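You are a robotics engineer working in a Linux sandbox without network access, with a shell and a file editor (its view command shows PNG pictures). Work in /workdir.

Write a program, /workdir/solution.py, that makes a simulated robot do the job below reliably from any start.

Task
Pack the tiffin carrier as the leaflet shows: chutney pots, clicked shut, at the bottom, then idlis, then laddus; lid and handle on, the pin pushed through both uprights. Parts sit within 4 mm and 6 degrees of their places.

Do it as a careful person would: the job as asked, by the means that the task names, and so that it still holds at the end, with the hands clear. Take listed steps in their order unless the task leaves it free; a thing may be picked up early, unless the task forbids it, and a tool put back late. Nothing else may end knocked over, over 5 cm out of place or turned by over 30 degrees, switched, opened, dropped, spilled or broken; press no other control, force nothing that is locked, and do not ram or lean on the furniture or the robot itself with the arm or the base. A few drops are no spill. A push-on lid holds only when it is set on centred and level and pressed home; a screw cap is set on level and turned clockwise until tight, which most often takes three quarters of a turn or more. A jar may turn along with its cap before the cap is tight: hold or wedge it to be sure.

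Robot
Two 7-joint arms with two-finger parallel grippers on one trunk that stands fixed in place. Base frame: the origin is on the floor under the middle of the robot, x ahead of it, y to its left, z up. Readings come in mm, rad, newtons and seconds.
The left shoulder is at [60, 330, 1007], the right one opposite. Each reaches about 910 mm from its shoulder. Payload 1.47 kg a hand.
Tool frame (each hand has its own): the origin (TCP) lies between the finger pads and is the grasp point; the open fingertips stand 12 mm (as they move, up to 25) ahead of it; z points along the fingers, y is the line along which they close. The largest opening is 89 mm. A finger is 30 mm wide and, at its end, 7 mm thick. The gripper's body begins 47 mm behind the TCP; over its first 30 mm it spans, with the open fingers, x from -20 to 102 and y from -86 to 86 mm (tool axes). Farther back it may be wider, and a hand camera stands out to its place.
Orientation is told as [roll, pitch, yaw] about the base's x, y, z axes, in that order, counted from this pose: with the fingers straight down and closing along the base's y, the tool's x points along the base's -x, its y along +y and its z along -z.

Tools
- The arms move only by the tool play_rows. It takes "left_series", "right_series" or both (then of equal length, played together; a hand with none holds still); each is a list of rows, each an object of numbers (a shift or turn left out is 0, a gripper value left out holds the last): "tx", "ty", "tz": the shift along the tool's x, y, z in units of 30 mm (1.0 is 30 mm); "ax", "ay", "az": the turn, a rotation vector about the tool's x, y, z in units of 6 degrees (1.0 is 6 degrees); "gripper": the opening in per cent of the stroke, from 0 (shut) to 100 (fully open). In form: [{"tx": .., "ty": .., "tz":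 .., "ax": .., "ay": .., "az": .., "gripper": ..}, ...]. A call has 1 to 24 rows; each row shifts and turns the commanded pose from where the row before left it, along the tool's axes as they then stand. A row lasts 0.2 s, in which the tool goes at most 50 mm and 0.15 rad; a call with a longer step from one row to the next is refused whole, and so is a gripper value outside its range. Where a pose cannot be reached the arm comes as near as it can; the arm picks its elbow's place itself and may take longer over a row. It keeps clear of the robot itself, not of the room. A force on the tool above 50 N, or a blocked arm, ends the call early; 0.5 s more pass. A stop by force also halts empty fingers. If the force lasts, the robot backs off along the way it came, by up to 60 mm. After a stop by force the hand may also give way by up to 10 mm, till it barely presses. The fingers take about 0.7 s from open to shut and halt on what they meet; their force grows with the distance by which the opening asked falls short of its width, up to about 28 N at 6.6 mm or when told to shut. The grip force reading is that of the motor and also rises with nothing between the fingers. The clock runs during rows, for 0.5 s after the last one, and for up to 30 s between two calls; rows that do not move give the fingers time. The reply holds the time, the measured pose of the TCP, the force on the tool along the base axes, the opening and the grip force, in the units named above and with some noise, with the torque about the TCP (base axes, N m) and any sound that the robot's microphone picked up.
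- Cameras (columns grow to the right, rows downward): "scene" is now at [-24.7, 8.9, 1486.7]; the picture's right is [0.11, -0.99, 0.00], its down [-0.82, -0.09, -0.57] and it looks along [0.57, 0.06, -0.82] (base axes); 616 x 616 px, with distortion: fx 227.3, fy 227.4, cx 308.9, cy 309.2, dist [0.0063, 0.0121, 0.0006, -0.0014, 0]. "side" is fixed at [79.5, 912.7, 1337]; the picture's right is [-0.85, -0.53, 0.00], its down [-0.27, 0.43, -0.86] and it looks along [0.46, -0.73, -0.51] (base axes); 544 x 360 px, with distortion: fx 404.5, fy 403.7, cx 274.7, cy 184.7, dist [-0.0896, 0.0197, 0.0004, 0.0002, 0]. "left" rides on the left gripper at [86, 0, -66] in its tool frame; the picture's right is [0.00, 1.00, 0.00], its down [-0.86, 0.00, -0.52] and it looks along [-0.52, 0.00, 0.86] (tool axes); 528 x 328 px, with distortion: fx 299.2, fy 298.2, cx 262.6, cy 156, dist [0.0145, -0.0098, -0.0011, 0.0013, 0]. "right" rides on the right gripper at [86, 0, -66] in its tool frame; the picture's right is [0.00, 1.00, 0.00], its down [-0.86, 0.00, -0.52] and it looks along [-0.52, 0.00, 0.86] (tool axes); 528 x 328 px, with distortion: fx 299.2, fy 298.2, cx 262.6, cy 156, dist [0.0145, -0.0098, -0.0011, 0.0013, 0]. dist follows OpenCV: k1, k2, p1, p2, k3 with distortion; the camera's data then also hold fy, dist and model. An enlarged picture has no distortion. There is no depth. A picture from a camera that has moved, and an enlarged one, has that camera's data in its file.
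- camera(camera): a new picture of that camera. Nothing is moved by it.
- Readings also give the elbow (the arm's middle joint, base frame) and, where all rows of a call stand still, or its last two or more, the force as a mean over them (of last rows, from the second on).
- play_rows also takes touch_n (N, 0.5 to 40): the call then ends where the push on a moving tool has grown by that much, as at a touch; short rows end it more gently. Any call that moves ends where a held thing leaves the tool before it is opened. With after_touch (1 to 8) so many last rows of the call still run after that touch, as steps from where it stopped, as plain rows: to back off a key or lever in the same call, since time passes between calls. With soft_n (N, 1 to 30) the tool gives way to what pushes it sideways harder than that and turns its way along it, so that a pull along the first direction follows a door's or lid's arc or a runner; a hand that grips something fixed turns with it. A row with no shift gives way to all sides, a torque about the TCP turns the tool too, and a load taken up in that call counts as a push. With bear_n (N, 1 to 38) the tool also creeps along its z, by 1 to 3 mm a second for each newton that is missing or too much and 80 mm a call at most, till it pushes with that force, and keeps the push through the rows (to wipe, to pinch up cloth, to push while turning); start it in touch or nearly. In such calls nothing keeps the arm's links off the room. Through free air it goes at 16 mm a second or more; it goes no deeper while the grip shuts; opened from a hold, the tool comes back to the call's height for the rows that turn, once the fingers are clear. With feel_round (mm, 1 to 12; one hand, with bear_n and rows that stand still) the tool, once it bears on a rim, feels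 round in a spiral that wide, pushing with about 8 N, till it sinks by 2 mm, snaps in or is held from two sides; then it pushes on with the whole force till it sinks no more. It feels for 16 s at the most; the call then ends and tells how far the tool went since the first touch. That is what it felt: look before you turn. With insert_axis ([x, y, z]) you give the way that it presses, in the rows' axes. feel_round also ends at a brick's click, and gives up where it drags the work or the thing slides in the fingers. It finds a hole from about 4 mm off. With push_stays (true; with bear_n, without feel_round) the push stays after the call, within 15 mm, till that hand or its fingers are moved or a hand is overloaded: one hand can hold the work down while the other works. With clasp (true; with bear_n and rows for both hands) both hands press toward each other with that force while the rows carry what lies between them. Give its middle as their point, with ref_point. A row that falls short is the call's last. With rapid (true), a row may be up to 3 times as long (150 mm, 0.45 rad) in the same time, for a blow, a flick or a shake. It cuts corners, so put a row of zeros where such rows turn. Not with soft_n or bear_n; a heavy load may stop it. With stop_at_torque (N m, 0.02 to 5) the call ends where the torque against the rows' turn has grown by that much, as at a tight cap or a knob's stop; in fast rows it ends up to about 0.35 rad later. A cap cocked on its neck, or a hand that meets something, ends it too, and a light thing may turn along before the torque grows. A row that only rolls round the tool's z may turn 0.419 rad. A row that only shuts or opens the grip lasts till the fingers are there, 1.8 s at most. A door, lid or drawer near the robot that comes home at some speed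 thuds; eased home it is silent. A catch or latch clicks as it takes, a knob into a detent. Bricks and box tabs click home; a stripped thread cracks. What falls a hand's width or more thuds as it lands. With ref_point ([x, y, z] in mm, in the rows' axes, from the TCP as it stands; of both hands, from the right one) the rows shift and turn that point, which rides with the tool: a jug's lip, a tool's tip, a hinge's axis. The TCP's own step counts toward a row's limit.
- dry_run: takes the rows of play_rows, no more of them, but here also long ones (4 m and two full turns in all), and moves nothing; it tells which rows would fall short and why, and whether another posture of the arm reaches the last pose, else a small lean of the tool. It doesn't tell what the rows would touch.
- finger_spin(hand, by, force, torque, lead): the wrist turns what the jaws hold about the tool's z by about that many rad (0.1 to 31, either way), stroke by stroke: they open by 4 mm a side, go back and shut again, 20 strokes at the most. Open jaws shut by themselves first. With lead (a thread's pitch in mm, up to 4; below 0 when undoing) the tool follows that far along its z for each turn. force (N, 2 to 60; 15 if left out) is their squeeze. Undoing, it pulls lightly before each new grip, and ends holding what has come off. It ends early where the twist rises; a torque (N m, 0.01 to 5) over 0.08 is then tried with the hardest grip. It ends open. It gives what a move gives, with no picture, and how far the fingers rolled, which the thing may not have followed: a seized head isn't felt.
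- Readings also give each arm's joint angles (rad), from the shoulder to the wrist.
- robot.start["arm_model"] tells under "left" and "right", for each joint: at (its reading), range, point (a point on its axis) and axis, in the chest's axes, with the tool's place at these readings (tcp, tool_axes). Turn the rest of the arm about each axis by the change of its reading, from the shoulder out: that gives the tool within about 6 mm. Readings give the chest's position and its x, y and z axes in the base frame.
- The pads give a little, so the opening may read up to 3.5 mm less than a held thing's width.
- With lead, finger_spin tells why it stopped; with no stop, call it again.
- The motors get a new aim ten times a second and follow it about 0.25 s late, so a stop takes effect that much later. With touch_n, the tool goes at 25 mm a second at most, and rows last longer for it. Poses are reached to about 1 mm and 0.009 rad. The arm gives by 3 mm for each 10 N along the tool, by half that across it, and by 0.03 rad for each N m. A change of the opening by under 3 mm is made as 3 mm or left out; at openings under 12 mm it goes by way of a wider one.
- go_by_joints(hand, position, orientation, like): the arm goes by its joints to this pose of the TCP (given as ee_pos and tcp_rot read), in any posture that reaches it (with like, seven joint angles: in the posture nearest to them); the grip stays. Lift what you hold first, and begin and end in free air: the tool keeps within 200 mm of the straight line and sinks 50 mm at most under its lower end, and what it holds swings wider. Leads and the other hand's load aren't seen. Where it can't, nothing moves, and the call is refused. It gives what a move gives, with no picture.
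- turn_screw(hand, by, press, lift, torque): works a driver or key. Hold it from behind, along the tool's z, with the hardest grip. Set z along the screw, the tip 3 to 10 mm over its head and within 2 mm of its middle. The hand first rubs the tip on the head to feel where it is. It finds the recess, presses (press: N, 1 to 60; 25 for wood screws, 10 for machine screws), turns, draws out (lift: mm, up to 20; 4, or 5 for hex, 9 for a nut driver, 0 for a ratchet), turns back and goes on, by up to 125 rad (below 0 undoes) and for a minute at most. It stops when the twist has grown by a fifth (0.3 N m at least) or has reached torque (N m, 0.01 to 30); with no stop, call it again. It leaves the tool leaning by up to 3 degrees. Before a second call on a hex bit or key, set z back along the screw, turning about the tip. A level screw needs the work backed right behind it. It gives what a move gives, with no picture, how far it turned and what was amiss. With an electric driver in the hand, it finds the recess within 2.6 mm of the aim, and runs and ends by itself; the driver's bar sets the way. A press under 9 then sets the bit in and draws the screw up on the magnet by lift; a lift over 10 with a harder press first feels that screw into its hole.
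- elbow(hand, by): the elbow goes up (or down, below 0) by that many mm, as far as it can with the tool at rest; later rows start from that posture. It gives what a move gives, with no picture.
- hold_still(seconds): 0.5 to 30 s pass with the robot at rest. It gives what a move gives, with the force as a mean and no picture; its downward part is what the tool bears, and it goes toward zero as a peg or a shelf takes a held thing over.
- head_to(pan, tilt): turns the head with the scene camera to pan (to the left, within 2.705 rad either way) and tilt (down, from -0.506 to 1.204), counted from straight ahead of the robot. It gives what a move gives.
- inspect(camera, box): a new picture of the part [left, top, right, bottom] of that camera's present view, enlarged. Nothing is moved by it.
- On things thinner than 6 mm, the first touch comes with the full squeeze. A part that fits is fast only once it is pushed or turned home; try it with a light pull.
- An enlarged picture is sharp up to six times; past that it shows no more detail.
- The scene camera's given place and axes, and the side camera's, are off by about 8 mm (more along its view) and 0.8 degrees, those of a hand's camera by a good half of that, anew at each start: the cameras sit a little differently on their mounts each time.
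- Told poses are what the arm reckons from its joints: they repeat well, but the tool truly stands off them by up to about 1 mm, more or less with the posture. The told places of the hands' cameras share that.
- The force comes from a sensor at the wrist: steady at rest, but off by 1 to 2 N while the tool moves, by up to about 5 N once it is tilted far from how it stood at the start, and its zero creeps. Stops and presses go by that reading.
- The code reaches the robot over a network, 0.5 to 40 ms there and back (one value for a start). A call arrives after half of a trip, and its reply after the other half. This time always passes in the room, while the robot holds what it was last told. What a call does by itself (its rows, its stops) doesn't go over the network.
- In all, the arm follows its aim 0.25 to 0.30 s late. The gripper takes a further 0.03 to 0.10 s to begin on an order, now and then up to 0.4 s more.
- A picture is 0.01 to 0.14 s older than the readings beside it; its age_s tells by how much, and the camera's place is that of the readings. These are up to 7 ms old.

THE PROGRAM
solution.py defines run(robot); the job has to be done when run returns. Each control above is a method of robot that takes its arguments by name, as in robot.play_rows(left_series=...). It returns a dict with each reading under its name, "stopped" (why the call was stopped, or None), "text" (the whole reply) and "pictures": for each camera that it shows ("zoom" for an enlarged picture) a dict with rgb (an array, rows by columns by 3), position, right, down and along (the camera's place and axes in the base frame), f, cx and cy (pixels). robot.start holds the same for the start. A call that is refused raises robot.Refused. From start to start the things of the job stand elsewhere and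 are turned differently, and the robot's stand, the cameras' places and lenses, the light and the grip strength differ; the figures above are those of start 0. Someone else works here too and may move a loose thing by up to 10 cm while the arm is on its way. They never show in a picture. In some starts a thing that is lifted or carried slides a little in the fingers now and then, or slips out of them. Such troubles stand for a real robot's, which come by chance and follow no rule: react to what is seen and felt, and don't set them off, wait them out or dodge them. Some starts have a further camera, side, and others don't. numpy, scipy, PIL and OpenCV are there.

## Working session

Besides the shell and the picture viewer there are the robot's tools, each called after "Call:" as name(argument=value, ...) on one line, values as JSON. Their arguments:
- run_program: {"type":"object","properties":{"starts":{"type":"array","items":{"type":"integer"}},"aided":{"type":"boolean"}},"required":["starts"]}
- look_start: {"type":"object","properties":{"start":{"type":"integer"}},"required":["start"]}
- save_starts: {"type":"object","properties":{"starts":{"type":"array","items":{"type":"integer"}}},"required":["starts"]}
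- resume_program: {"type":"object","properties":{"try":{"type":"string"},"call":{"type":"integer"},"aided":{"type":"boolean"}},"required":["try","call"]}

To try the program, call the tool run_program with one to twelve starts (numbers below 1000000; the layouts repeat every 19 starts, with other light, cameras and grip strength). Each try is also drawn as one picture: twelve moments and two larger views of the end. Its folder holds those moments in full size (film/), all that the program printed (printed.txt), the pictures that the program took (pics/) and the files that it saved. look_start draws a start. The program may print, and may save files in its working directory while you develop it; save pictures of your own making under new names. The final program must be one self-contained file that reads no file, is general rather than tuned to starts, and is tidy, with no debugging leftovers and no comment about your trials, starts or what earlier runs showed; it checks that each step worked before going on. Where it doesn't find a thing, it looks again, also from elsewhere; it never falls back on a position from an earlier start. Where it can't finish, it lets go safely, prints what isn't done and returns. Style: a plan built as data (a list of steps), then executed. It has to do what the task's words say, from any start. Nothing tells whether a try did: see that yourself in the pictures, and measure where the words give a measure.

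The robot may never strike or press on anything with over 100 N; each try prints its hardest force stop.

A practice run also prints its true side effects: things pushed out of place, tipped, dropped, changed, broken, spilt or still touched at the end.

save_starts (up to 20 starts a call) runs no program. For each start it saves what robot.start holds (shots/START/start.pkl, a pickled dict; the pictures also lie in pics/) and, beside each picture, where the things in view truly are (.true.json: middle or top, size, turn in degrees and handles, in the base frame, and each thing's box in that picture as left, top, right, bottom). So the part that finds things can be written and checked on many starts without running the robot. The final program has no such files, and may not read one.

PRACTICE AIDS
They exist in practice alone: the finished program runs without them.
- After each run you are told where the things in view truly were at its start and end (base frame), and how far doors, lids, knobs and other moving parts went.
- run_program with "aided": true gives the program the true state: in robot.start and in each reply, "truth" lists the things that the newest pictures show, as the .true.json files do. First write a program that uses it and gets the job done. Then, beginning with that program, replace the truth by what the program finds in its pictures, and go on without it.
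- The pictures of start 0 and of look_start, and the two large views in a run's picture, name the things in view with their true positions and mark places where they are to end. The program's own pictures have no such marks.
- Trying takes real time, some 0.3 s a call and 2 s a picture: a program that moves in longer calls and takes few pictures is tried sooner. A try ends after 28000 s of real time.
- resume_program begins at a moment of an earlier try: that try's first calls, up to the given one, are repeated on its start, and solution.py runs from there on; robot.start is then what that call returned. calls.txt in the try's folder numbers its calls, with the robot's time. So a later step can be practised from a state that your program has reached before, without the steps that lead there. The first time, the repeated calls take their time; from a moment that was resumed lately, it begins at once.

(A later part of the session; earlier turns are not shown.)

```bash
cd /workdir && cat src/c_sight.py src/d_scan.py
```

```text
# ---------------------------------------------------------------- pictures

def sample(image, spots):
    """The image's values at these pixels, interpolated; 0 outside of it."""
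    flat = np.asarray(spots, np.float32).reshape(-1, 2)
    rows = -(-len(flat) // 1024)
    padded = np.resize(flat, (rows, 1024, 2))
    values = cv2.remap(image, padded[..., 0], padded[..., 1], cv2.INTER_LINEAR)
    return values.reshape(rows * 1024, -1)[:len(flat)].reshape(spots.shape[:-1] + image.shape[2:])


def edge_tensor(rgb, sigma, by_hue):
    """Per pixel, how the colour changes along x, along both and along y, in units of the picture's grain."""
    smooth = cv2.GaussianBlur(np.log(rgb + 12.0), (0, 0), sigma)
    if by_hue:
        smooth = 3.0 * smooth - 2.7 * smooth.mean(-1, keepdims=True)
    dx, dy = cv2.Sobel(smooth, -1, 1, 0), cv2.Sobel(smooth, -1, 0, 1)
    tensor = np.dstack([(a * b).sum(-1) for a, b in ((dx, dx), (dx, dy), (dy, dy))])
    energy = (tensor[..., 0] + tensor[..., 2])[rgb.max(-1) > 0]
    return tensor / np.float32(max(np.median(energy), 0.004 / sigma ** 2))


def chroma(rgb):
    """Logarithms of red against green, of blue against green, and of green."""
    light = np.log(cv2.GaussianBlur(rgb, (0, 0), 1.0) + 4.0)
    return np.dstack([light[..., 0] - light[..., 1], light[..., 2] - light[..., 1], light[..., 1]])


def table_colour(pictures):
    """The commonest greenish colour in these pictures: the table's, as their camera shows it."""
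    colours = np.vstack([chroma(rgb)[::3, ::3].reshape(-1, 3) for rgb in pictures])
    colours = colours[(colours[:, 0] < -0.02) & (np.abs(colours[:, 1] + 0.2) < 0.3) & (colours[:, 2] > 3.3)]
    counts, *edges = np.histogram2d(colours[:, 0], colours[:, 1], 100, [[-0.8, 0.2]] * 2)
    peak = np.unravel_index(cv2.GaussianBlur(counts, (0, 0), 2.0).argmax(), counts.shape)
    middle = [edge[index] for edge, index in zip(edges, peak)]
    return np.median(colours[np.linalg.norm(colours[:, :2] - middle, axis=1) < 0.08], 0)


COLOURS = {                                    # tests on the chroma, counted from the table's
    "table": lambda r, b, g: (np.abs(r) < 0.095) & (np.abs(b) < 0.13) & (g > -1.2),
    "cap": lambda r, b, g: (r > 0.75) & (b > -0.2),
    "laddu": lambda r, b, g: (r > 0.36) & (b < -0.4),
    "pot": lambda r, b, g: (r < 0.07) & (b + r < -0.17) & (b < -0.1),
    "tray": lambda r, b, g: (b > 0.25) & (b - r > 0.25),
    "pale": lambda r, b, g: (np.abs(r - 0.24) < 0.15) & (np.abs(b - 0.1) < 0.2) & (g > -0.6),
    "black": lambda r, b, g: ((np.abs(r - 0.2) < 0.15) & (np.abs(b - 0.14) < 0.18)) * np.clip(-2.0 * g, 0, 1),
}


class View:
    """An undistorted picture with its camera's pose (x right, y down, z along)."""

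    def __init__(self, picture, mounting=None, table=None):
        u, _, v = np.linalg.svd(np.array([picture["right"], picture["down"], picture["along"]], float).T)
        self.told = Pose(picture["position"], u @ v)
        self.camera = self.told * mounting if mounting else self.told
        self.f, self.centre = picture["f"], np.array([picture["cx"], picture["cy"]])
        self.rgb = np.asarray(picture["rgb"], np.float32)
        self.table, self.tool, self.opening = table, None, None
        self.clear = np.zeros(self.rgb.shape[:2], np.uint8)
        self.clear[3:-3, 3:-3] = 1
        self.tensors, self.by_hue = {}, False  # by hue, shading counts for little

    def pixels(self, points):
        local = (np.asarray(points, float) - self.camera.p) @ self.camera.R
        return self.centre + self.f * local[..., :2] / np.maximum(local[..., 2:], 1.0)

    def grain(self, place):
        """How many mm a pixel covers at that place."""
        return max((place - self.camera.p) @ self.camera.R[:, 2], 30.0) / self.f

    def on_plane(self, pixels, z):
        """Where the rays through these pixels meet the level plane at height z."""
        flat = (np.asarray(pixels, float) - self.centre) / self.f
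        rays = np.concatenate([flat, np.ones_like(flat[..., :1])], -1) @ self.camera.R.T
        return self.camera.p + rays * (z - self.camera.p[2]) / rays[..., 2:]

    def from_above(self, chart, z, image=None):
        """The picture redrawn on a chart, true for what lies at height z; black where unseen."""
        image = self.rgb if image is None else image.astype(np.float32)
        fineness = chart.scale / self.grain(chart.place(np.array(chart.shape[::-1]) / 2, z))
        image = cv2.GaussianBlur(image, (0, 0), 0.4 * fineness) if fineness > 1.3 else image
        return sample(image, self.pixels(chart.grid(z)))

    def tints(self):
        """The chroma counted from the table's, and the brightness from that of the table nearby."""
        r, b, g = np.moveaxis(chroma(self.rgb) - self.table, -1, 0)
        bare = np.float32(COLOURS["table"](r, b, g))
        light, share = (cv2.blur(cv2.blur(layer, (91, 91)), (61, 61)) for layer in (g * bare, bare))
        return r, b, g - light / (share + 0.005)

    def coloured(self, name):
        return np.float32(COLOURS[name](*self.tints)) * self.clear

    def hide(self, solids, margin=1.0):
        """Leaves out what these convex solids cover, and a margin round them."""
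        for cloud in solids:
            hull = cv2.convexHull(np.clip(self.pixels(cloud), -5000, 5000).astype(np.int32))
            cv2.fillConvexPoly(self.clear, hull, 0)
            cv2.polylines(self.clear, [hull], True, 0, 1 + int(2 * margin / self.grain(cloud.mean(0))))

    def without(self, solids, margin=1.0):
        """A copy of the view in which these solids are left out."""
        twin = copy.copy(self)
        twin.clear = self.clear.copy()
        twin.hide(solids, margin)
        return twin

    def confine(self, cloud):
        """Leaves out all that lies round these points."""
        hull = cv2.convexHull(np.clip(self.pixels(cloud), -5000, 5000).astype(np.int32))
        self.clear &= cv2.fillConvexPoly(np.zeros_like(self.clear), hull, 1)

    def shows(self, points):
        return sample(self.clear, self.pixels(points)) > 0

    def contrast(self, spots, normals, sigma):
        """How strongly an edge runs through these pixels, across these directions."""
        if (key := (sigma, self.by_hue)) not in self.tensors:
            self.tensors[key] = edge_tensor(self.rgb, *key)
        xx, xy, yy = np.moveaxis(sample(self.tensors[key], spots), -1, 0)
        across = np.maximum(xx * normals[..., 0] ** 2 + 2 * xy * normals.prod(-1) + yy * normals[..., 1] ** 2, 0)
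        along = np.maximum(xx + yy - across, 0)
        return np.maximum(np.sqrt(across) - 0.8 * np.sqrt(along), 0)

    def trace(self, points, directions):
        """Pixels of outline samples, and the unit normals there."""
        spots = self.pixels(points)
        ahead = self.pixels(points + 0.05 * directions) - spots + 1e-9
        return spots, unit(ahead[..., ::-1] * [1, -1])


class Chart:
    """A grid over the table: columns run along x, rows along y."""

    def __init__(self, low, high, scale):
        self.low, self.scale = np.array(low[:2], float), scale
        self.shape = tuple(np.ceil((np.array(high[:2]) - self.low) / scale).astype(int)[::-1])

    @staticmethod
    def around(place, radius, scale):
        return Chart(np.array(place[:2]) - radius, np.array(place[:2]) + radius, scale)

    def place(self, cell, z):
        flat = self.low + self.scale * np.asarray(cell, float)
        return np.concatenate([flat, np.full_like(flat[..., :1], z)], -1)

    def grid(self, z):
        return self.place(np.dstack(np.meshgrid(np.arange(self.shape[1]), np.arange(self.shape[0]))), z)


def disc_kernel(radius):
    size = 2 * int(round(radius)) + 1
    return cv2.getStructuringElement(cv2.MORPH_ELLIPSE, (size, size))


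# ---------------------------------------------------------------- fitting outlines

ON_TABLE = (20, 20, 0, 0, 0, 10)               # how freely a fit may shift (mm) and turn (degrees)
UNTURNED = (20, 20, 0, 0, 0, 0)


def search(view, outline, poses, shifts=((0, 0, 0),), step=1.5):
    """Of these poses, each shifted in all these ways, the one at which an outline lies on the most edges."""
    sigma = min((1.0, 1.6, 2.5, 4.0, 6.5), key=lambda s: abs(s - 0.55 * step / view.grain(poses[0].p)))
    shifts, best = np.array(shifts, float), (-1.0, poses[0])
    for start in poses:
        samples = outline(start.inverse()(view.camera.p))
        samples = samples[::1 + len(samples) // 200]
        points = start(samples[:, :3])
        spots = view.pixels(points + shifts[:, None])
        normals = view.trace(points, samples[:, 3:6] @ start.R.T)[1]
        found = np.where(sample(view.clear, spots) > 0, np.tanh(view.contrast(spots, normals, sigma) / 3.0), 0.15)
        scores = found @ samples[:, 6] / (samples[:, 6].sum() + 1e-6)
        if scores.max() > best[0]:
            best = (scores.max(), start.shifted(shifts[scores.argmax()]))
    return best[1]


def spun(pose, turn, step=2.0):
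    """The pose turned about its own z, by up to that much either way."""
    return [Pose(pose.p, pose.R @ turned(yaw)) for yaw in step * np.arange(-(turn // step), turn // step + 1)]


def square(reach, step, axes=((1, 0, 0), (0, 1, 0))):
    """Shifts that cover a square, or as many dimensions as there are axes."""
    ticks = step * np.arange(-round(reach / step), round(reach / step) + 1)
    return np.array(list(itertools.product(ticks, repeat=len(axes)))) @ np.array(axes, float)


def nearest_edges(view, samples, pose, reach):
    """For each outline sample: its pixel, its normal, how far off the edge lies, and how clear that edge is."""
    spots, normals = view.trace(pose(samples[:, :3]), samples[:, 3:6] @ pose.R.T)
    offsets = np.arange(-np.ceil(reach) - 0.5, np.ceil(reach) + 0.6, 0.5)
    profile = view.contrast(spots[:, None] + offsets[:, None] * normals[:, None], normals[:, None], 1.0)
    before, here, after = profile[:, :-2], profile[:, 1:-1], profile[:, 2:]
    peaks = np.where((here > before) & (here >= after), np.tanh(here / 3.0) ** 2, 0.0)
    pick = (np.arange(len(spots)), (peaks * (1 + 0.1 * np.log1p(here)) / (1 + (offsets[1:-1] / reach) ** 2 * 2)).argmax(1))
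    fine = 0.25 * (before[pick] - after[pick]) / np.minimum(before[pick] - 2 * here[pick] + after[pick], -1e-6)
    return spots, normals, offsets[1:-1][pick[1]] + np.clip(fine, -0.25, 0.25), peaks[pick]


def fit(views, outline, pose, freedom, reach=2.5, leeway=0.6, pivot=None):
    """Draws an outline onto the nearest edges in these views. Freedom is told in the axes of the pivot, or the pose.

    Returns the pose, the share of the outline in view that lies on edges, and the share that is in view.
    """
    free, pivot = np.flatnonzero(freedom), pivot or pose
    from_pivot = pivot.inverse() * pose
    spread, values = np.array(freedom, float)[free], np.zeros(len(free))

    def moved(change):
        full = np.zeros(6)
        full[free] = change
        return pivot * Pose(full[:3], Rotation.from_rotvec(full[3:], degrees=True).as_matrix()) * from_pivot

    for span in (reach, reach, reach / 2, leeway, leeway, leeway):
        now, tally = moved(values), np.zeros(3)
        probes = [moved(values + 0.05 * axis) for axis in np.eye(len(free))]
        normal_matrix, pull = np.diag(spread ** -2.0), -values / spread ** 2
        for view in views:
            samples = outline(now.inverse()(view.camera.p))
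            tally[2] += samples[:, 6].sum()
            samples = samples[view.shows(now(samples[:, :3]))]
            if len(samples) == 0:
                continue
            grain = view.grain(now(samples[:, :3]).mean(0))
            width = max(span / grain, 1.0)
            spots, normals, offsets, clarity = nearest_edges(view, samples, now, 1.5 * width)
            slopes = np.column_stack([np.sum((view.pixels(p(samples[:, :3])) - spots) * normals, 1) / 0.05 for p in probes])
            weights = samples[:, 6] * clarity / (1 + (1.5 * offsets / width) ** 2) * grain ** 2 / 1.5
            normal_matrix += slopes.T @ (weights[:, None] * slopes)
            pull += slopes.T @ (weights * offsets)
            tally[:2] += [samples[:, 6] @ (clarity * (np.abs(offsets) <= max(width, 1.4))), samples[:, 6].sum()]
        values = values + np.linalg.solve(normal_matrix, pull)
    return moved(values), tally[0] / (tally[1] + 1e-6), tally[1] / (tally[2] + 1e-6)


# ---------------------------------------------------------------- calibration

def speckle(view, chart, z):
    """The table's fine texture from above, and where it is seen."""
    seen = (view.from_above(chart, z, view.coloured("table")) > 0.5).astype(np.uint8)
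    seen = cv2.erode(cv2.morphologyEx(seen, cv2.MORPH_CLOSE, disc_kernel(1)), disc_kernel(3)).astype(np.float32)
    light = np.log(view.from_above(chart, z).sum(-1) + 3.0) * seen

    def mean(sigma):
        return cv2.GaussianBlur(light, (0, 0), sigma) / (cv2.GaussianBlur(seen, (0, 0), sigma) + 1e-3)

    return np.clip(mean(0.9) - mean(4.0), -0.05, 0.05) * seen, seen


def same_spots(first, second, reach, half=22):
    """Pairs of chart cells at which two speckle images show the same patch."""
    pairs, edge = [], half + reach
    for row, column in itertools.product(*(range(edge, n - edge, 32) for n in first[0].shape)):
        patch = np.s_[row - half:row + half + 1, column - half:column + half + 1]
        if min(first[1][patch].mean(), second[1][patch].mean()) < 0.9:
            continue
        surround = second[0][row - edge:row + edge + 1, column - edge:column + edge + 1]
        match = cv2.matchTemplate(surround, first[0][patch], cv2.TM_CCOEFF_NORMED)
        _, best, _, (u, v) = cv2.minMaxLoc(match)
        if best > 0.35 and 0 < min(u, v) and max(u, v) < 2 * reach:
            below = np.array([match[v, u - 1], match[v - 1, u]])
            above = np.array([match[v, u + 1], match[v + 1, u]])
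            peak = np.array([u, v]) + 0.5 * (below - above) / (below - 2 * best + above)
            pairs.append([[column, row], peak - reach + [column, row]])
    return np.array(pairs, float).reshape(-1, 2, 2)


def fingertips_seen(view, first_time):
    """The point between the fingertips, in the axes of the camera that shows them."""
    outline, pose = finger_outline(view.opening), view.tool
    if first_time:
        pose = search(view, outline, [pose], square(15, 1.5, view.camera.R.T * [[1], [1], [2]]))
    pose, support, _ = fit([view], outline, pose, (20, 20, 20, 0, 0, 0), reach=1.5, leeway=0.3)
    if support < 0.5:
        raise Trouble("a hand camera does not show its fingers clearly")
    return view.camera.inverse()(pose([0, 0, tip_ahead(view.opening)]))


def align(pairs, target, apply, guess, spread, reach, radius=260.0):
    """Finds the values for which the pairs of views agree on the table round target.

    apply(values) sets the views' cameras accordingly and returns the table's height.
    """
    def misfit(values):
        z = apply(values)
        gaps = [(a.on_plane(here, z) - b.on_plane(there, z))[:, :2].ravel() for a, b, here, there in links]
        return np.concatenate(gaps + [values / spread])

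    chart, height, links = Chart.around(target, radius, 1.15), apply(guess), []
    textures = {view: speckle(view, chart, height) for view in set(itertools.chain(*pairs))}
    for a, b in pairs:
        spots = chart.place(same_spots(textures[a], textures[b], reach), height)
        if len(spots) > 3:
            links.append((a, b, a.pixels(spots[:, 0]), b.pixels(spots[:, 1])))
    if len(links) < 4:
        raise Trouble("too little of the table was seen to calibrate a camera")
    for scale in (6.0, 2.0, 0.7):
        guess = least_squares(misfit, guess, loss="cauchy", f_scale=scale).x
    if np.median(np.abs(misfit(guess))) > 1.0:
        raise Trouble("the views of the table do not agree")
    return guess


def calibrate_hand(views, fingers, target):
    """How a hand camera sits on its mount, and the table's height.

    The view of the fingers fixes the camera's place; views of one spot from several sides fix its turn.
    """
    def apply(values):
        turn = Rotation.from_rotvec(values[:3] / 300.0).as_matrix()
        for view in [*views, fingers]:
            view.camera = view.told * Pose(truly - turn @ seen, turn)
        return target[2] + values[3]

    truly, found = fingers.told.inverse()(fingers.tool([0, 0, tip_ahead(fingers.opening)])), np.zeros(4)
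    for reach in (20, 4):
        seen = fingertips_seen(fingers, first_time=reach > 4)
        found = align(list(itertools.combinations(views, 2)), target, apply, found, 10.0, reach)
        height = apply(found)
    return fingers.told.inverse() * fingers.camera, height


def calibrate_head(tiles, views, target):
    """How the head camera sits on its mount, from what it shares with calibrated views."""
    def apply(values):
        for tile in tiles:
            tile.camera = tile.told * Pose(values[:3], Rotation.from_rotvec(values[3:] / 600.0).as_matrix())
        return target[2]

    found = np.zeros(6)
    for reach in (36, 4):
        found = align(list(itertools.product(tiles, views)), target, apply, found, 8.0, reach, 520.0)
    apply(found)
    return tiles[0].told.inverse() * tiles[0].camera
# ---------------------------------------------------------------- finding things

@dataclass(eq=False)
class Thing:
    kind: str
    pose: Pose
    packed: bool = False                       # it is part of the carrier
    checked: bool = False                      # it has been seen to sit in its place there
    shut: bool = False                         # a pot whose cap has clicked

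    @property
    def solids(self):
        return [self.pose(cloud) for cloud in SOLIDS[self.kind]]

    @property
    def footprint(self):
        return cv2.convexHull(np.vstack(self.solids)[:, :2].astype(np.float32))

    def gap_to(self, place):
        """How far a place lies outside of the thing, seen from above."""
        return -cv2.pointPolygonTest(self.footprint, (float(place[0]), float(place[1])), True)


@dataclass(frozen=True)
class Sign:
    """The patch of colour that gives a kind of thing away."""
    colour: str
    half_size: tuple                           # a radius, or half a length and half a width
    height: float
    count: int = 1                             # how many such things there are
    yaws: tuple = (0,)                         # how the patch may be turned
    doubt: tuple = (8.0, 0.0)                  # how far off (mm, degrees) the patch may tell the pose
    origin: tuple = (0, 0, 0)                  # the thing's origin, from the table under the patch
    sure: float = 0.5                          # the share of its outline that has to lie on edges


SIGNS = {
    "leaflet": Sign("pale", (16, LEAFLET[1]), 0, yaws=tuple(range(-30, 31, 3)), doubt=(10, 4), origin=(-16, 0, 0), sure=0.4),
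    "tray": Sign("tray", TRAY[:2], TRAY[2], yaws=tuple(range(0, 180, 6)), doubt=(8, 4), sure=0.2),
    "tin": Sign("pale", (56,), TIN_HEIGHT, 3, doubt=(12, 90)),
    "lid": Sign("pale", (58,), 6, doubt=(12, 0), sure=0.55),
    "frame": Sign("pale", (60,), FRAME_FLOOR, doubt=(12, 90), sure=0.55),
    "cap": Sign("cap", (25,), 5, 3),
    "laddu": Sign("laddu", (19,), 21, 3, origin=(0, 0, TRAY_FLOOR)),
    "pot": Sign("pot", (20,), POT_HEIGHT, 3, doubt=(5, 0), sure=0.25),
    "idli": Sign("pale", (24,), 16, 3, origin=(0, 0, TRAY_FLOOR), sure=0.65),
    "handle": Sign("black", (30, 10), BAR_HEIGHT, yaws=tuple(range(0, 180, 10)), doubt=(21, 12), sure=0.45),
    "pin": Sign("black", (9,), 16, doubt=(9, 180), origin=(0, 0, 16), sure=0.5),
}


def colour_chart(views, chart, colour, z):
    """Where that colour lies at height z, and where any of the views sees."""
    seen = np.array([view.from_above(chart, z, view.clear) for view in views])
    found = np.array([view.from_above(chart, z, view.coloured(colour)) for view in views])
    return found.sum(0) / (seen.sum(0) + 1e-3) * seen.max(0), seen.max(0)


def table_top(views, z):
    """The corners of the table's top, as far as the views show it."""
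    chart = Chart([100, -900], [1000, 900], 4.0)
    green = (colour_chart(views, chart, "table", z)[0] > 0.5).astype(np.uint8)
    patches = cv2.findContours(cv2.morphologyEx(green, cv2.MORPH_OPEN, disc_kernel(2)),
                               cv2.RETR_EXTERNAL, cv2.CHAIN_APPROX_NONE)[0]
    if not patches:
        raise Trouble("the table is not in sight")
    hull = cv2.convexHull(max(patches, key=cv2.contourArea))
    return chart.place(hull[:, 0], z)


def patches(views, sign, top, most):
    """Poses over the table at which a patch of the sign's colour and shape shows, the best first."""
    chart, z = Chart(top.min(0) - 40, top.max(0) + 40, 2.0 if min(sign.half_size) < 15 else 3.0), top[0, 2]
    found, seen = colour_chart(views, chart, sign.colour, z + sign.height)
    ticks = chart.scale * np.arange(-(n := int(np.linalg.norm(sign.half_size) / chart.scale) + 5), n + 1)
    cells, scores = np.dstack(np.meshgrid(ticks, ticks)), []
    for yaw in sign.yaws:
        flat = np.abs(cells @ turned(yaw)[:2, :2])
        outside = (np.linalg.norm(flat, axis=-1, keepdims=True) if len(sign.half_size) == 1 else flat) - sign.half_size
        inner, outer = (cv2.filter2D(found, -1, kernel) / np.maximum(cv2.filter2D(seen, -1, kernel), 0.6 * kernel.sum())
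                        for kernel in (np.float32(outside.max(-1) < 0), np.float32(np.abs(outside.max(-1) - 7) < 5)))
        scores.append(inner - 0.7 * outer)
    over_table = cv2.fillConvexPoly(np.zeros(chart.shape, np.uint8), np.int32((top[:, :2] - chart.low) / chart.scale), 1)
    away_from_ends = cv2.erode(over_table, np.ones((1 + 2 * int(sign.height / chart.scale), 1)))
    best, poses = np.max(scores, 0) * away_from_ends, []
    while len(poses) < most and best.max() > 0.2:
        row, column = np.unravel_index(best.argmax(), best.shape)
        yaw = sign.yaws[np.argmax([score[row, column] for score in scores])]
        poses.append(standing(chart.place([column, row], z), yaw) * Pose(sign.origin))
        cv2.circle(best, (int(column), int(row)), int(1.3 * max(sign.half_size) / chart.scale), 0, -1)
    return poses


def best_view(views, points):
    return max(views, key=lambda view: view.shows(points).mean() / view.grain(points.mean(0)) ** 0.2)


def colour_share(views, kind, pose):
    """How much of the thing's telling patch has its colour, as far as it is in view."""
    sign = SIGNS[kind]
    spots = pose(0.6 * square(1.0, 0.25) * [sign.half_size[0], sign.half_size[-1], 0] + sign.height * UP - sign.origin)
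    coloured = sum(sample(view.coloured(sign.colour), view.pixels(spots)).sum() for view in views)
    return (coloured + 1) / (sum(view.shows(spots).sum() for view in views) + 1)


def centre(views, outline, pose, reach):
    """Fits a round outline that lies within reach of that pose, at its height; in doubt it has not moved."""
    view, step = best_view(views, pose(outline(1e4 * UP)[:, :3])), float(np.clip(reach / 5, 1.5, 3.0))
    shifts = square(reach, step)
    found = search(view, outline, [pose], shifts[np.linalg.norm(shifts, axis=1) < reach + 4.0], step)
    found = search(view, outline, [found], square(step, step / 3), step / 3)
    near, far = (fit(views, outline, start, UNTURNED, step / 1.5) for start in (pose, found))
    return near if near[1] > far[1] - 0.045 and near[2] > 0.5 * far[2] else far


def locate(views, kind, pose, reach, turn):
    """Measures a thing that lies within reach (mm) and turn (degrees) of that pose; also returns how sure that is."""
    outline, view = OUTLINES[kind], best_view(views, pose(np.vstack(SOLIDS[kind])[::10]))
    step = float(np.clip(reach / 5, 1.5, 3.0))
    if kind in ROUND:
        pose, support, share = centre(views, outline, pose, reach)
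    elif kind in TWO_PARTS:
        pose, support, _ = centre(views, TWO_PARTS[kind][0], pose, reach)
        if support < 0.4:
            return pose, 0.0
        pose, support, share = fit(views, outline, search(view, TWO_PARTS[kind][1], spun(pose, turn)), ON_TABLE, 1.5)
    else:
        pose, support, share = fit(views, outline, search(view, outline, spun(pose, turn), square(reach, step), step), ON_TABLE)
    return pose, support * min(1.0, 4 * share * len(views), 4 * colour_share(views, kind, pose))


def in_fingers(view, kind, pose, pivot):
    """Measures a held thing, which may have slid or have turned about the pivot's y; also returns how sure that is."""
    outline, freedom = OUTLINES[kind], np.array([3, 1, 3, 1, 8, 1]) * (1, 1, 1, kind == "tin", 1, kind not in ROUND)
    pitches = [pivot * Pose([0, 0, 0], turned(pitch=pitch)) * pivot.inverse() * pose for pitch in range(-24, 25, 4)]
    far = search(view, outline, pitches, square(9.0, 1.5, [pivot.R[:, 0], UP]))
    unmoved, near, far = (fit([view], outline, start, free, 1.5, 0.4, pivot) for start, free in (
        (pose, freedom * (1, 1, 0, 1, kind not in SMALL, 1)), (pose, freedom), (far, freedom)))
    moved = far if far[1] > near[1] + 0.05 else near
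    slight = (moved[0] * pose.inverse())(pivot.p)[2] > pivot.p[2] - 2.0 and moved[0].angle_to(pose) < 3.0
    found, support, _ = unmoved if slight or moved[1] < unmoved[1] + (0.06 if kind in SMALL else 0.15) else moved
    return found, support * min(1.0, 4 * colour_share([view], kind, found))


def lying_pin(beside, above, pose):
    """Measures the pin from two sides; it may lie lower or higher than that pose, and tipped."""
    pose = search(above, shaft_outline, spun(pose, 6.0, 0.5), square(15.0, 0.75, [pose.R[:, 1]]), 0.75)
    pitches = [pose * Pose([0, 0, 0], turned(pitch=pitch)) for pitch in np.arange(-15, 15.1, 0.5)]
    pose = search(beside, shaft_outline, pitches, square(15.0, 0.75, [unit(above.camera.p - pose([75, 0, 0]))]), 0.75)
    pose = search(above, pin_outline, [pose], square(15.0, 0.75, [pose.R[:, 0]]), 0.75)
    pose, support, _ = fit([beside, above], pin_outline, pose, (3, 3, 3, 0, 3, 2), 1.5)
    if support < 0.4:
        raise Trouble("the pin is not seen clearly")
    return pose


def scan(views, top, wanted, known=()):
    """The things that the views show over top, besides the known ones; wanted tells how many of each kind."""
    def vacant(pose):
        return all(other.gap_to(pose.p) > 0 for other in [*known, *things]
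                   if other.kind != "tray" and (other.kind != "tin" or kind not in SMALL))

    things = []
    for kind, count in wanted.items():
        sign = SIGNS[kind]
        guesses = patches(views, sign, top, count + (5 if sign.colour in ("pale", "black") else 1)) if count else []
        found = [locate(views, kind, guess, *sign.doubt) for guess in guesses if vacant(guess)]
        for pose, sureness in sorted(found, key=lambda candidate: -candidate[1]):
            if sureness > sign.sure and count and vacant(pose):
                things.append(Thing(kind, pose))
                count -= 1
                for view in views if kind == "leaflet" else ():
                    view.hide(things[-1].solids, 3.0)
    return things
```

```bash
cd /workdir && cat src/e_world.py; head -c 3000 runs/050_start74/log.txt; ls runs/050_start74 runs/050_start74/v runs/050_start74/pics
```

```text
# ---------------------------------------------------------------- the cameras and what they have seen

TABLE_HEIGHT = 740.0                           # a first guess; the calibration measures it
HEAD_TURN = {"pan": 0.1, "tilt": 0.95}
TABLE_STRIPS = [block([230, y0, TABLE_HEIGHT], [930, y1, TABLE_HEIGHT], 400) for y0, y1 in ((-660, -160), (-220, 300), (240, 760))]
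CALIBRATION_LOOKS = ((380, 60, 0), (370, 60, 20), (370, 180, 20), (390, 180, 0), (370, 300, 20), (380, 300, 0))
MARGINS = {"frame": 2.0, "tin": 0.1, "leaflet": 8.0, "wall": 8.0}            # that the hand keeps from these things
INWARD = {"pot": 2.0, "cap": 3.0, "idli": 3.0}                   # off the tin's wall, while passing its rim


class Eyes:
    """Takes enlarged pictures, and knows how each camera sits and how it shows the table."""

    def __init__(self, robot):
        self.robot, self.lenses = robot, dict(robot.start["pictures"])
        self.mounting, self.tint, self.head = {}, {}, None

    def take(self, camera, box=None, **corrections):
        rows, columns = self.lenses[camera]["rgb"].shape[:2]
        box = [0, 0, columns, rows] if box is None else [int(round(side)) for side in box]
        picture = self.robot.inspect(camera=camera, box=box)["pictures"]["zoom"]
        return View({**picture, **corrections}, self.mounting.get(camera), self.tint.get(camera))

    def box_round(self, camera, where, points):
        """The part of a camera's view that just holds the points, with the camera at that pose."""
        lens = self.lenses[camera]
        size = np.array(lens["rgb"].shape[1::-1], float)
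        local = (where * self.mounting.get(camera, Pose([0, 0, 0]))).inverse()(points)
        spots = np.array([lens["cx"], lens["cy"]]) + lens["f"] * local[:, :2] / np.maximum(local[:, 2:], 1.0)
        low, high = np.clip(spots.min(0), 0, size), np.clip(spots.max(0), 0, size)
        half = size * np.clip(((high - low) / size).max(), 1 / 6, 1.0) / 2
        middle = np.clip((low + high) / 2, half, size - half)
        return [*(middle - half), *(middle + half)]

    def by_head(self, points):
        """The head camera's picture of the points."""
        if self.head is None:
            self.robot.head_to(**HEAD_TURN)
            self.robot.hold_still(seconds=1.0)
            self.head = self.take("scene").told
        return self.take("scene", self.box_round("scene", self.head, points))

    def by_hand(self, arm, points=None, box=None):
        """A hand camera's picture of the points, or of a box of its view, with the fingers left out."""
        arm.rest()                             # a picture is a little older than the readings beside it
        part = box if points is None else self.box_round(arm.side, arm.pose * LENS, points)
        view = self.take(arm.side, part, position=arm.pose(LENS.p))
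        view.tool, view.opening = view.told * LENS.inverse(), arm.width
        if box is None:
            view.hide([view.tool(block(*corners, 100)) for corners in finger_boxes(arm.width)], 0.5)
        return view

    def learn_tint(self, camera, views):
        self.tint[camera] = table_colour([view.rgb for view in views])
        for view in views:
            view.table = self.tint[camera]

    def calibrate(self, arm, target):
        """Calibrates an arm's camera over a spot of the table. Returns the views and the table's height."""
        views, fingers = [], None
        for distance, yaw, lean in CALIBRATION_LOOKS[::1 if arm.twist(arm.pose) < 0 else -1]:
            arm.roam(viewpoint(target, distance, yaw, lean), opening=60.0)
            views.append(self.by_hand(arm, box=[44, 0, 484, 273]))
            fingers = fingers or self.by_hand(arm, box=[114, 140, 414, 328])
        self.learn_tint(arm.side, views)
        self.mounting[arm.side], height = calibrate_hand(views, fingers, target)
        return views, height


def surround(clouds, margin):
    """The points of these clouds, spread out by a margin."""
    return np.vstack([cloud + margin * heading(angle) for cloud in clouds for angle in range(0, 360, 60)])


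def solids_of(things):
    return [solid for thing in things for solid in thing.solids]


class World:
    """The table and the things on it."""

    def __init__(self, top):
        self.top, self.things = top, []
        self.wall = Thing("wall", standing([600, top[:, 1].min() + 5.0, self.z]))

    @property
    def z(self):
        return self.top[0, 2]

    def loose(self, kind):
        return [thing for thing in self.things if thing.kind == kind and not thing.packed]

    def packed(self, *kinds):
        return [thing for thing in self.things if thing.packed and (not kinds or thing.kind in kinds)]

    @property
    def frame(self):
        return self.packed("frame")[0]

    @property
    def tier(self):
        """The uppermost of the frame, the tins in it and the lid."""
        return max(self.packed("frame", "tin", "lid"), key=lambda thing: thing.pose.p[2])

    @property
    def contents(self):
        """What is to be seen in the uppermost tin."""
        covered = [self.pot_at(cap.pose) for cap in self.packed("cap")]
        return [thing for thing in self.packed(*SMALL) if thing.pose.p[2] > self.tier.pose.p[2] and thing not in covered]

    @property
    def missing(self):
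        """How many of each kind are not accounted for."""
        return {kind: sign.count - sum(thing.kind == kind for thing in self.things) for kind, sign in SIGNS.items()}

    @property
    def skyline(self):
        return self.z + (FRAME_HEIGHT + 34.0 if self.packed("handle") else FRAME_HEIGHT)

    def floor_at(self, place):
        return self.z + TRAY_FLOOR * any(tray.gap_to(place) < 0 for tray in self.loose("tray"))

    def from_wall(self, place):
        return place[1] - self.wall.pose.p[1]

    def obstacles(self, place, but=None):
        """The things round a place, the nearest first: the points of each, and the margin to keep from them."""
        found = []
        for thing in [*self.things, self.wall]:
            cloud = np.vstack(thing.solids)
            cloud = cloud[np.linalg.norm((cloud - place)[:, :2], axis=1) < 100.0 + 1.2 * (cloud[:, 2] - place[2])]
            if len(cloud) and thing is not but:
                found.append((cloud, MARGINS.get(thing.kind, 0.0)))
        return sorted(found, key=lambda entry: np.linalg.norm(entry[0] - place - 40.0 * UP, axis=1).min())

    def room_chart(self, but):
        """A chart of how far each spot of the table lies from its edge and from all things but these."""
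        chart = Chart(self.top.min(0) - 10, self.top.max(0) + 10, 2.0)
        free = cv2.fillConvexPoly(np.zeros(chart.shape, np.uint8), np.int32((self.top[:, :2] - chart.low) / 2.0), 1)
        for thing in self.things:
            if thing not in but:
                cv2.fillConvexPoly(free, np.int32(np.round((thing.footprint - chart.low) / 2.0)), 0)
        room = 2.0 * cv2.distanceTransform(free, cv2.DIST_L2, 5)
        return lambda places: sample(room, (np.asarray(places)[..., :2] - chart.low) / 2.0)

    # ---- places in the carrier

    def seat(self, step):
        """Where a step's thing belongs. A tin has some play in the frame, and what lies in it shares that."""
        share = 0.5 if step.kind in FOOD else 1.0 if step.kind in SMALL else 0.0
        play = (self.tier.pose.p - self.frame.pose.p) * [1, 1, 0]
        return self.frame.pose.shifted(share * play) * step.spot

    def inward(self, kind, place):
        return INWARD.get(kind, 0.0) * heading(bearing(self.tier.pose.p - place.p))

    def pot_at(self, place):
        return min(self.packed("pot"), key=lambda pot: apart(pot.pose.p, place.p))

    def room_for_cap(self, pot):
        """The spot near a pot's middle at which a cap best clears its neighbours and the tin's wall."""
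        def away(thing):
            return np.linalg.norm((spots - thing.pose.p)[:, :2], axis=1)

        spots = pot.pose.p + square(3.0, 0.15)
        gaps = [away(other) - 2 * CAP_RADIUS for other in self.packed("pot") if other is not pot]
        gaps = np.array([TIN_INNER - CAP_RADIUS - away(self.tier), *gaps])
        return spots[np.argmin(0.3 * away(pot) ** 2 + np.sum(np.minimum(gaps - 1.0, 0) ** 2, 0)), :2]

    # ---- measuring

    def note(self, thing, pose):
        """Notes where a thing is; a shut pot goes with its cap."""
        if thing.kind == "cap" and thing.packed and (pot := self.pot_at(pose)).shut:
            pot.pose = standing([*pose.p[:2], pot.pose.p[2]])
        thing.pose = pose

    def find(self, view, thing, reach=8.0, turn=6.0, needed=0.3):
        """Measures a thing near where it was, or, with no reach, anywhere in its tin. Returns whether it was seen."""
        pose = thing.pose if reach else Pose([*self.tier.pose.p[:2], thing.pose.p[2]], thing.pose.R)
        if thing.packed and thing.kind in SMALL:
            limit = apart(pose.p, view.camera.p) + 10.0 if reach else np.inf
            view = view.without(solids_of(other for other in self.contents if other is not thing
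                                          and other.pose.p[2] > pose.p[2] - 2 and apart(other.pose.p, view.camera.p) < limit), 0.5)
            view.confine(self.tier.pose(circle(TIN_INNER - 1.0, TIN_HEIGHT)))
            view.by_hue = thing.kind != "cap"
        pose, sureness = locate([view], thing.kind, pose, reach or 36.0, turn)
        seen = sureness > max(needed, 0.6 * SIGNS[thing.kind].sure)
        if seen:
            self.note(thing, pose)
        return seen

    def move_carrier(self, thing, pose):
        """Notes that a packed thing is now at that pose, and all others with it."""
        change = standing(pose.p, pose.yaw) * standing(thing.pose.p, thing.pose.yaw).inverse()
        for other in self.packed():
            other.pose = change * other.pose

    def measure_carrier(self, views, reach=6.0, turn=4.0):
        """Measures the carrier's place by its uppermost tier, then its turn. Returns whether it was there."""
        outline = {"frame": disc_outline, "tin": rim_outline, "lid": lid_outline}[self.tier.kind]
        bared = [view.without(solids_of(self.packed("handle", "pin")), 0.5) for view in views]
        pose, support, share = centre(bared, outline, self.tier.pose, reach)
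        if support < (0.3 if reach < 20.0 else 0.4) or share * len(views) < 0.15:
            return False
        self.move_carrier(self.tier, pose)
        by_plate = any(handle.checked for handle in self.packed("handle"))
        measure, views = (self.measure_plate, views) if by_plate else (self.measure_uprights, bared)
        return measure(views, turn, 0.32) or measure(views, 90.0, 0.45)

    def measure_uprights(self, views, turn, needed):
        """Measures the frame by its uprights, as far as they are in view. Returns False if they are seen not to be there."""
        tier, frame = self.tier, self.frame
        above = FRAME_FLOOR if tier is frame else tier.pose.p[2] - self.z + (TIN_HEIGHT if tier.kind == "tin" else 6.0)
        outline, pose = functools.partial(upright_outline, above=above, crest=4.5), frame.pose
        tops = [pose(block([x, -7, 174], [x, 7, FRAME_HEIGHT])) for x in (-UPRIGHT, UPRIGHT)]
        shows_turn = tier is frame or all(best_view(views, top).shows(top).mean() > 0.4 for top in tops)
        play = np.array([1.0, 0.35]) * (0.01 if tier is frame else 1.0)          # of the frame round its tier
        if shows_turn:
            turns = spun(Pose([*tier.pose.p[:2], self.z], pose.R), turn, 0.8)
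            pose = search(best_view(views, np.vstack(tops)), outline, turns, square(2.0, 1.0, (play * pose.R[:, :2]).T), 1.0)
        pose, support, share = fit(views, outline, pose, (*play, 0, 0, 0, 3.0 if shows_turn else 0.01), reach=1.3)
        if share * len(views) < 0.25:
            return turn < 90.0
        if support > needed:
            self.move_carrier(frame, Pose(frame.pose.p, pose.R))
            frame.pose = pose
        return support > needed or not shows_turn

    def measure_plate(self, views, turn, needed):
        """Measures the carrier by its handle's plate, whose slots hold the uprights. Returns whether that was seen."""
        handle, frame = self.packed("handle")[0], self.frame
        views = [view.without(handle.solids[1:] + solids_of(self.packed("pin")), 0.5) for view in views]
        pose = search(best_view(views, handle.solids[0]), plate_outline, spun(handle.pose, turn, 1.0), square(2.0, 1.0), 1.0)
        pose, support, _ = fit(views, plate_outline, pose, (2, 2, 0, 0, 0, 3), reach=1.2)
        if support > needed:
            self.move_carrier(handle, pose)
            frame.pose = standing([*pose.p[:2], self.z], frame.pose.yaw + wrap(pose.yaw - frame.pose.yaw, 180))
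        return support > needed

    def measure_lugs(self, view):
        """Measures how the uppermost tin is turned."""
        tin, view = self.tier, view.without(self.frame.solids[1:], 0.5)
        near, far = (fit([view], lug_outline, pose, (0, 0, 0, 0, 0, 2), 1.5)
                     for pose in (tin.pose, search(view, lug_outline, spun(tin.pose, 45.0, 1.0))))
        tin.pose = (far if far[1] > max(near[1] + 0.1, 0.4) else near)[0]

    def take_in(self, views):
        """Adds the missing things that the views show."""
        for view in views:
            view.hide(solids_of(self.packed() + self.loose("leaflet")), 2.0)
        for thing in scan(views, self.top, self.missing, self.things):
            thing.packed = thing.kind == "frame"
            self.things.append(thing)
        for tray, kind in itertools.product(self.loose("tray"), SMALL):
            for thing in self.loose(kind):
                thing.pose = Pose([*thing.pose.p[:2], self.floor_at(thing.pose.p)], tray.pose.R)
===== 0 look at the table try 0 call 0 t 0 cpu 1
1 play r 1  t 1.4 [ 425.3 -183.3 1031. ] [ 0.  -0.1  0.1] F [0.3 0.1 0.1] w 88.8 0.0 E83,-439,1283 
2 go_b r 0 {'hand': 'right', 'position': [425.3, -183.3, 1031.0], 'orientation': [0.002, -0.002, 0.0], 'like': [0.22522013841145588, -0.2924435121021333, 0.13815394081330046, 2.153161602595975, 0.042153670230223296, 1.2761029399849673, -2.7979934111713596]} t 4.1 [ 425.  -183.  1030.8] [ 0.1 -0.1  0.2] F [-0.1  0.3  0. ] w 88.8 0.1 E23,-331,1302 
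3 play r 19  t 8.5 [ 379.8 -340.2 1200.5] [-120.     0.2    0.2] F [ 0.1 -0.3  0.1] w 88.8 0.0 E-12,-305,1295 
4 play l 19  t 12.9 [ 380.2  339.8 1200.2] [120.    0.4  -0.1] F [ 0.   0.  -0.2] w 88.8 0.0 E-13,349,1295 
5 head_to {'pan': 0.1, 'tilt': 0.95}
6 hold [0.1, -0.1, -0.2] 0.0 [0.1, -0.2, -0.1] 0.0 
7 PIC scene
8 PIC scene
9 PIC scene
10 PIC scene
11 play l 10  t 18.6 [374.1 199.9 998.9] [59.9  0.2  0.1] F [-0.1  0.   0. ] w 60.1 0.0 E-13,372,1292 
12 hold [0.0, 0.0, 0.0] 0.0 [0.5, 0.1, -0.1] 0.0 
13 PIC left
13 PIC aim [-0.3  0.3 -0.2]
14 hold [-0.1, 0.0, 0.0] 0.0 [0.5, 0.1, 0.0] 0.1 
15 PIC left
15 PIC aim [-0.3  0.3 -0.2]
16 play l 5  t 22.3 [ 423.3  284.5 1012.1] [59.8 19.9 -0.4] F [ 0.  -0.3  0.5] w 60.1 0.1 E41,363,1301 
17 hold [0.0, -0.1, 0.1] 0.0 [0.3, 0.0, -0.2] 0.0 
18 PIC left
18 PIC aim [-0.3  0.6 -0. ]
19 play l 19  t 27.7 [ 443.1  295.1 1011.9] [-179.7   19.8   -0.2] F [-0.1  0.   0.1] w 60.1 0.2 E-58,305,1279 
20 hold [-0.1, -0.1, 0.1] 0.1 [0.3, 0.1, 0.0] 0.2 
21 PIC left
21 PIC aim [ 0.3  0.  -0.2]
22 play l 5  t 30.4 [ 545.7  294.8 1008.2] [-179.9   -0.1   -0.1] F [-0.1 -0.3  0.2] w 60.1 0.0 E123,328,1297 
23 hold [-0.1, -0.2, 0.1] 0.1 [0.0, -0.4, 0.1] 0.1 
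24 PIC left
24 PIC aim [-0.3 -0.1 -0. ]
25 play l 19  t 35.8 [ 423.5  306.5 1012.3] [-59.8  19.9   0.1] F [0.  0.1 0.3] w 60.1 0.1 E48,299,1303 
26 hold [0.1, 0.1, 0.1] 0.0 [0.4, 0.1, -0.2] 0.1 
27 PIC left
27 PIC aim [-0.   0.5 -0.1]
28 play l 5  t 38.5 [374.1 390.9 999.7] [-60.1  -0.2   0.2] F [-0.1  0.4  0.1] w 60.1 0.0 E-38,285,1284 
29 hold [-0.2, 0.1, 0.2] 0.0 [0.5, -0.1, -0.1] 0.0 
30 PIC left
30 PIC aim [-0.   0.2 -0.5]
    fit outline [ 371.   199.9 1000.3] yaw -120.0 tilt 0.2 d [ 0.7  0.9 -0.8] sup 0.89 share 1.00 
    fit outline [374.2 199.3 999. ] yaw -120.0 tilt 0.2 d [-0.2 -0.7 -0.3] sup 0.38 share 1.00 
!!! TROUBLE a hand camera does not show its fingers clearly
===== 0 look at the table try 1 call 30 t 39.5 cpu 3
31 play l 10  t 43.1 [ 380.5  340.6 1200.7] [-120.     0.1    0. ] F [0.1 0.  0. ] w 60.1 0.0 E-12,320,1296 
32 PIC scene
33 PIC scene
34 PIC scene
35 play l 10  t 45.9 [399.4 390.5 999.7] [-59.7   0.2  -0.1] F [-0.3 -0.2  0.3] w 60.1 0.1 E-13,294,1294 
36 hold [0.0, 0.2, 0.3] 0.1 [0.6, 0.0, -0.3] 0.1 
37 PIC left
37 PIC aim [-0.2  0.2  0. ]
38 hold [-0.3, 0.1, 0.1] 0.0 [0.3, 0.0, -0.2] 0.0 
39 PIC left
39 PIC aim [-0.2  0.1 -0.1]
40 play l 5  t 49.6 [ 448.5  306.  1012. ] [-59.8  20.1   0.1] F [-0.1  0.3  0.3] w 60.1 0.1 E75,309,1304 
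41 hold [0.0, 0.3, runs/050_start74:
calls.txt
film
film.png
kin.pkl
log.txt
pics
printed.txt
solution.py
v

runs/050_start74/pics:
000_left.json
000_left.png
000_right.json
000_right.png
000_scene.json
000_scene.png
000_side.json
000_side.png
009_zoom.json
009_zoom.png
010_zoom.json
010_zoom.png
011_zoom.json
011_zoom.png
012_zoom.json
012_zoom.png
016_zoom.json
016_zoom.png
018_zoom.json
018_zoom.png
021_zoom.json
021_zoom.png
025_zoom.json
025_zoom.png
028_zoom.json
028_zoom.png
032_zoom.json
032_zoom.png
035_zoom.json
035_zoom.png
038_zoom.json
038_zoom.png
039_zoom.json
039_zoom.png
040_zoom.json
040_zoom.png
043_zoom.json
043_zoom.png
045_zoom.json
045_zoom.png
049_zoom.json
049_zoom.png
053_zoom.json
053_zoom.png
056_zoom.json
056_zoom.png
060_zoom.json
060_zoom.png
063_zoom.json
063_zoom.png
066_zoom.json
066_zoom.png
067_zoom.json
067_zoom.png
068_zoom.json
068_zoom.png
071_zoom.json
071_zoom.png
073_zoom.json
073_zoom.png
077_zoom.json
077_zoom.png
081_zoom.json
081_zoom.png
084_zoom.json
084_zoom.png
088_zoom.json
088_zoom.png
091_zoom.json
091_zoom.png
094_zoom.json
094_zoom.png
095_zoom.json
095_zoom.png
096_zoom.json
096_zoom.png
099_zoom.json
099_zoom.png
101_zoom.json
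101_zoom.png
105_zoom.json
105_zoom.png
109_zoom.json
109_zoom.png
112_zoom.json
112_zoom.png
116_zoom.json
116_zoom.png
119_zoom.json
119_zoom.png
122_zoom.json
122_zoom.png
123_zoom.json
123_zoom.png
124_zoom.json
124_zoom.png
127_zoom.json
127_zoom.png
129_zoom.json
129_zoom.png
133_zoom.json
133_zoom.png
136_zoom.json
136_zoom.png
140_zoom.json
140_zoom.png
143_zoom.json
143_zoom.png
147_zoom.json
147_zoom.png
149_zoom.json
149_zoom.png
150_zoom.json
150_zoom.png
151_zoom.json
151_zoom.png
155_zoom.json
155_zoom.png
157_zoom.json
157_zoom.png
160_zoom.json
160_zoom.png
164_zoom.json
164_zoom.png
167_zoom.json
167_zoom.png
170_zoom.json
170_zoom.png
174_zoom.json
174_zoom.png
176_zoom.json
176_zoom.png
177_zoom.json
177_zoom.png
178_zoom.json
178_zoom.png
181_zoom.json
181_zoom.png
184_zoom.json
184_zoom.png
187_zoom.json
187_zoom.png
190_zoom.json
190_zoom.png
194_zoom.json
194_zoom.png
197_zoom.json
197_zoom.png
200_zoom.json
200_zoom.png
203_zoom.json
203_zoom.png
204_zoom.json
204_zoom.png
205_zoom.json
205_zoom.png
208_zoom.json
208_zoom.png
210_zoom.json
210_zoom.png
213_zoom.json
213_zoom.png
217_zoom.json
217_zoom.png
220_zoom.json
220_zoom.png
223_zoom.json
223_zoom.png
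227_zoom.json
227_zoom.png

runs/050_start74/v:
007.pkl
008.pkl
009.pkl
010.pkl
013.pkl
015.pkl
018.pkl
021.pkl
024.pkl
027.pkl
030.pkl
032.pkl
033.pkl
034.pkl
037.pkl
039.pkl
042.pkl
045.pkl
048.pkl
051.pkl
054.pkl
056.pkl
057.pkl
058.pkl
061.pkl
063.pkl
066.pkl
069.pkl
072.pkl
075.pkl
078.pkl
080.pkl
081.pkl
082.pkl
085.pkl
087.pkl
090.pkl
093.pkl
096.pkl
099.pkl
102.pkl
104.pkl
105.pkl
106.pkl
109.pkl
111.pkl
114.pkl
117.pkl
120.pkl
123.pkl
126.pkl
128.pkl
129.pkl
130.pkl
133.pkl
135.pkl
138.pkl
141.pkl
144.pkl
147.pkl
150.pkl
152.pkl
153.pkl
154.pkl
157.pkl
159.pkl
162.pkl
165.pkl
168.pkl
171.pkl
174.pkl
176.pkl
177.pkl
178.pkl
181.pkl
183.pkl
186.pkl
189.pkl
192.pkl
195.pkl
198.pkl
```

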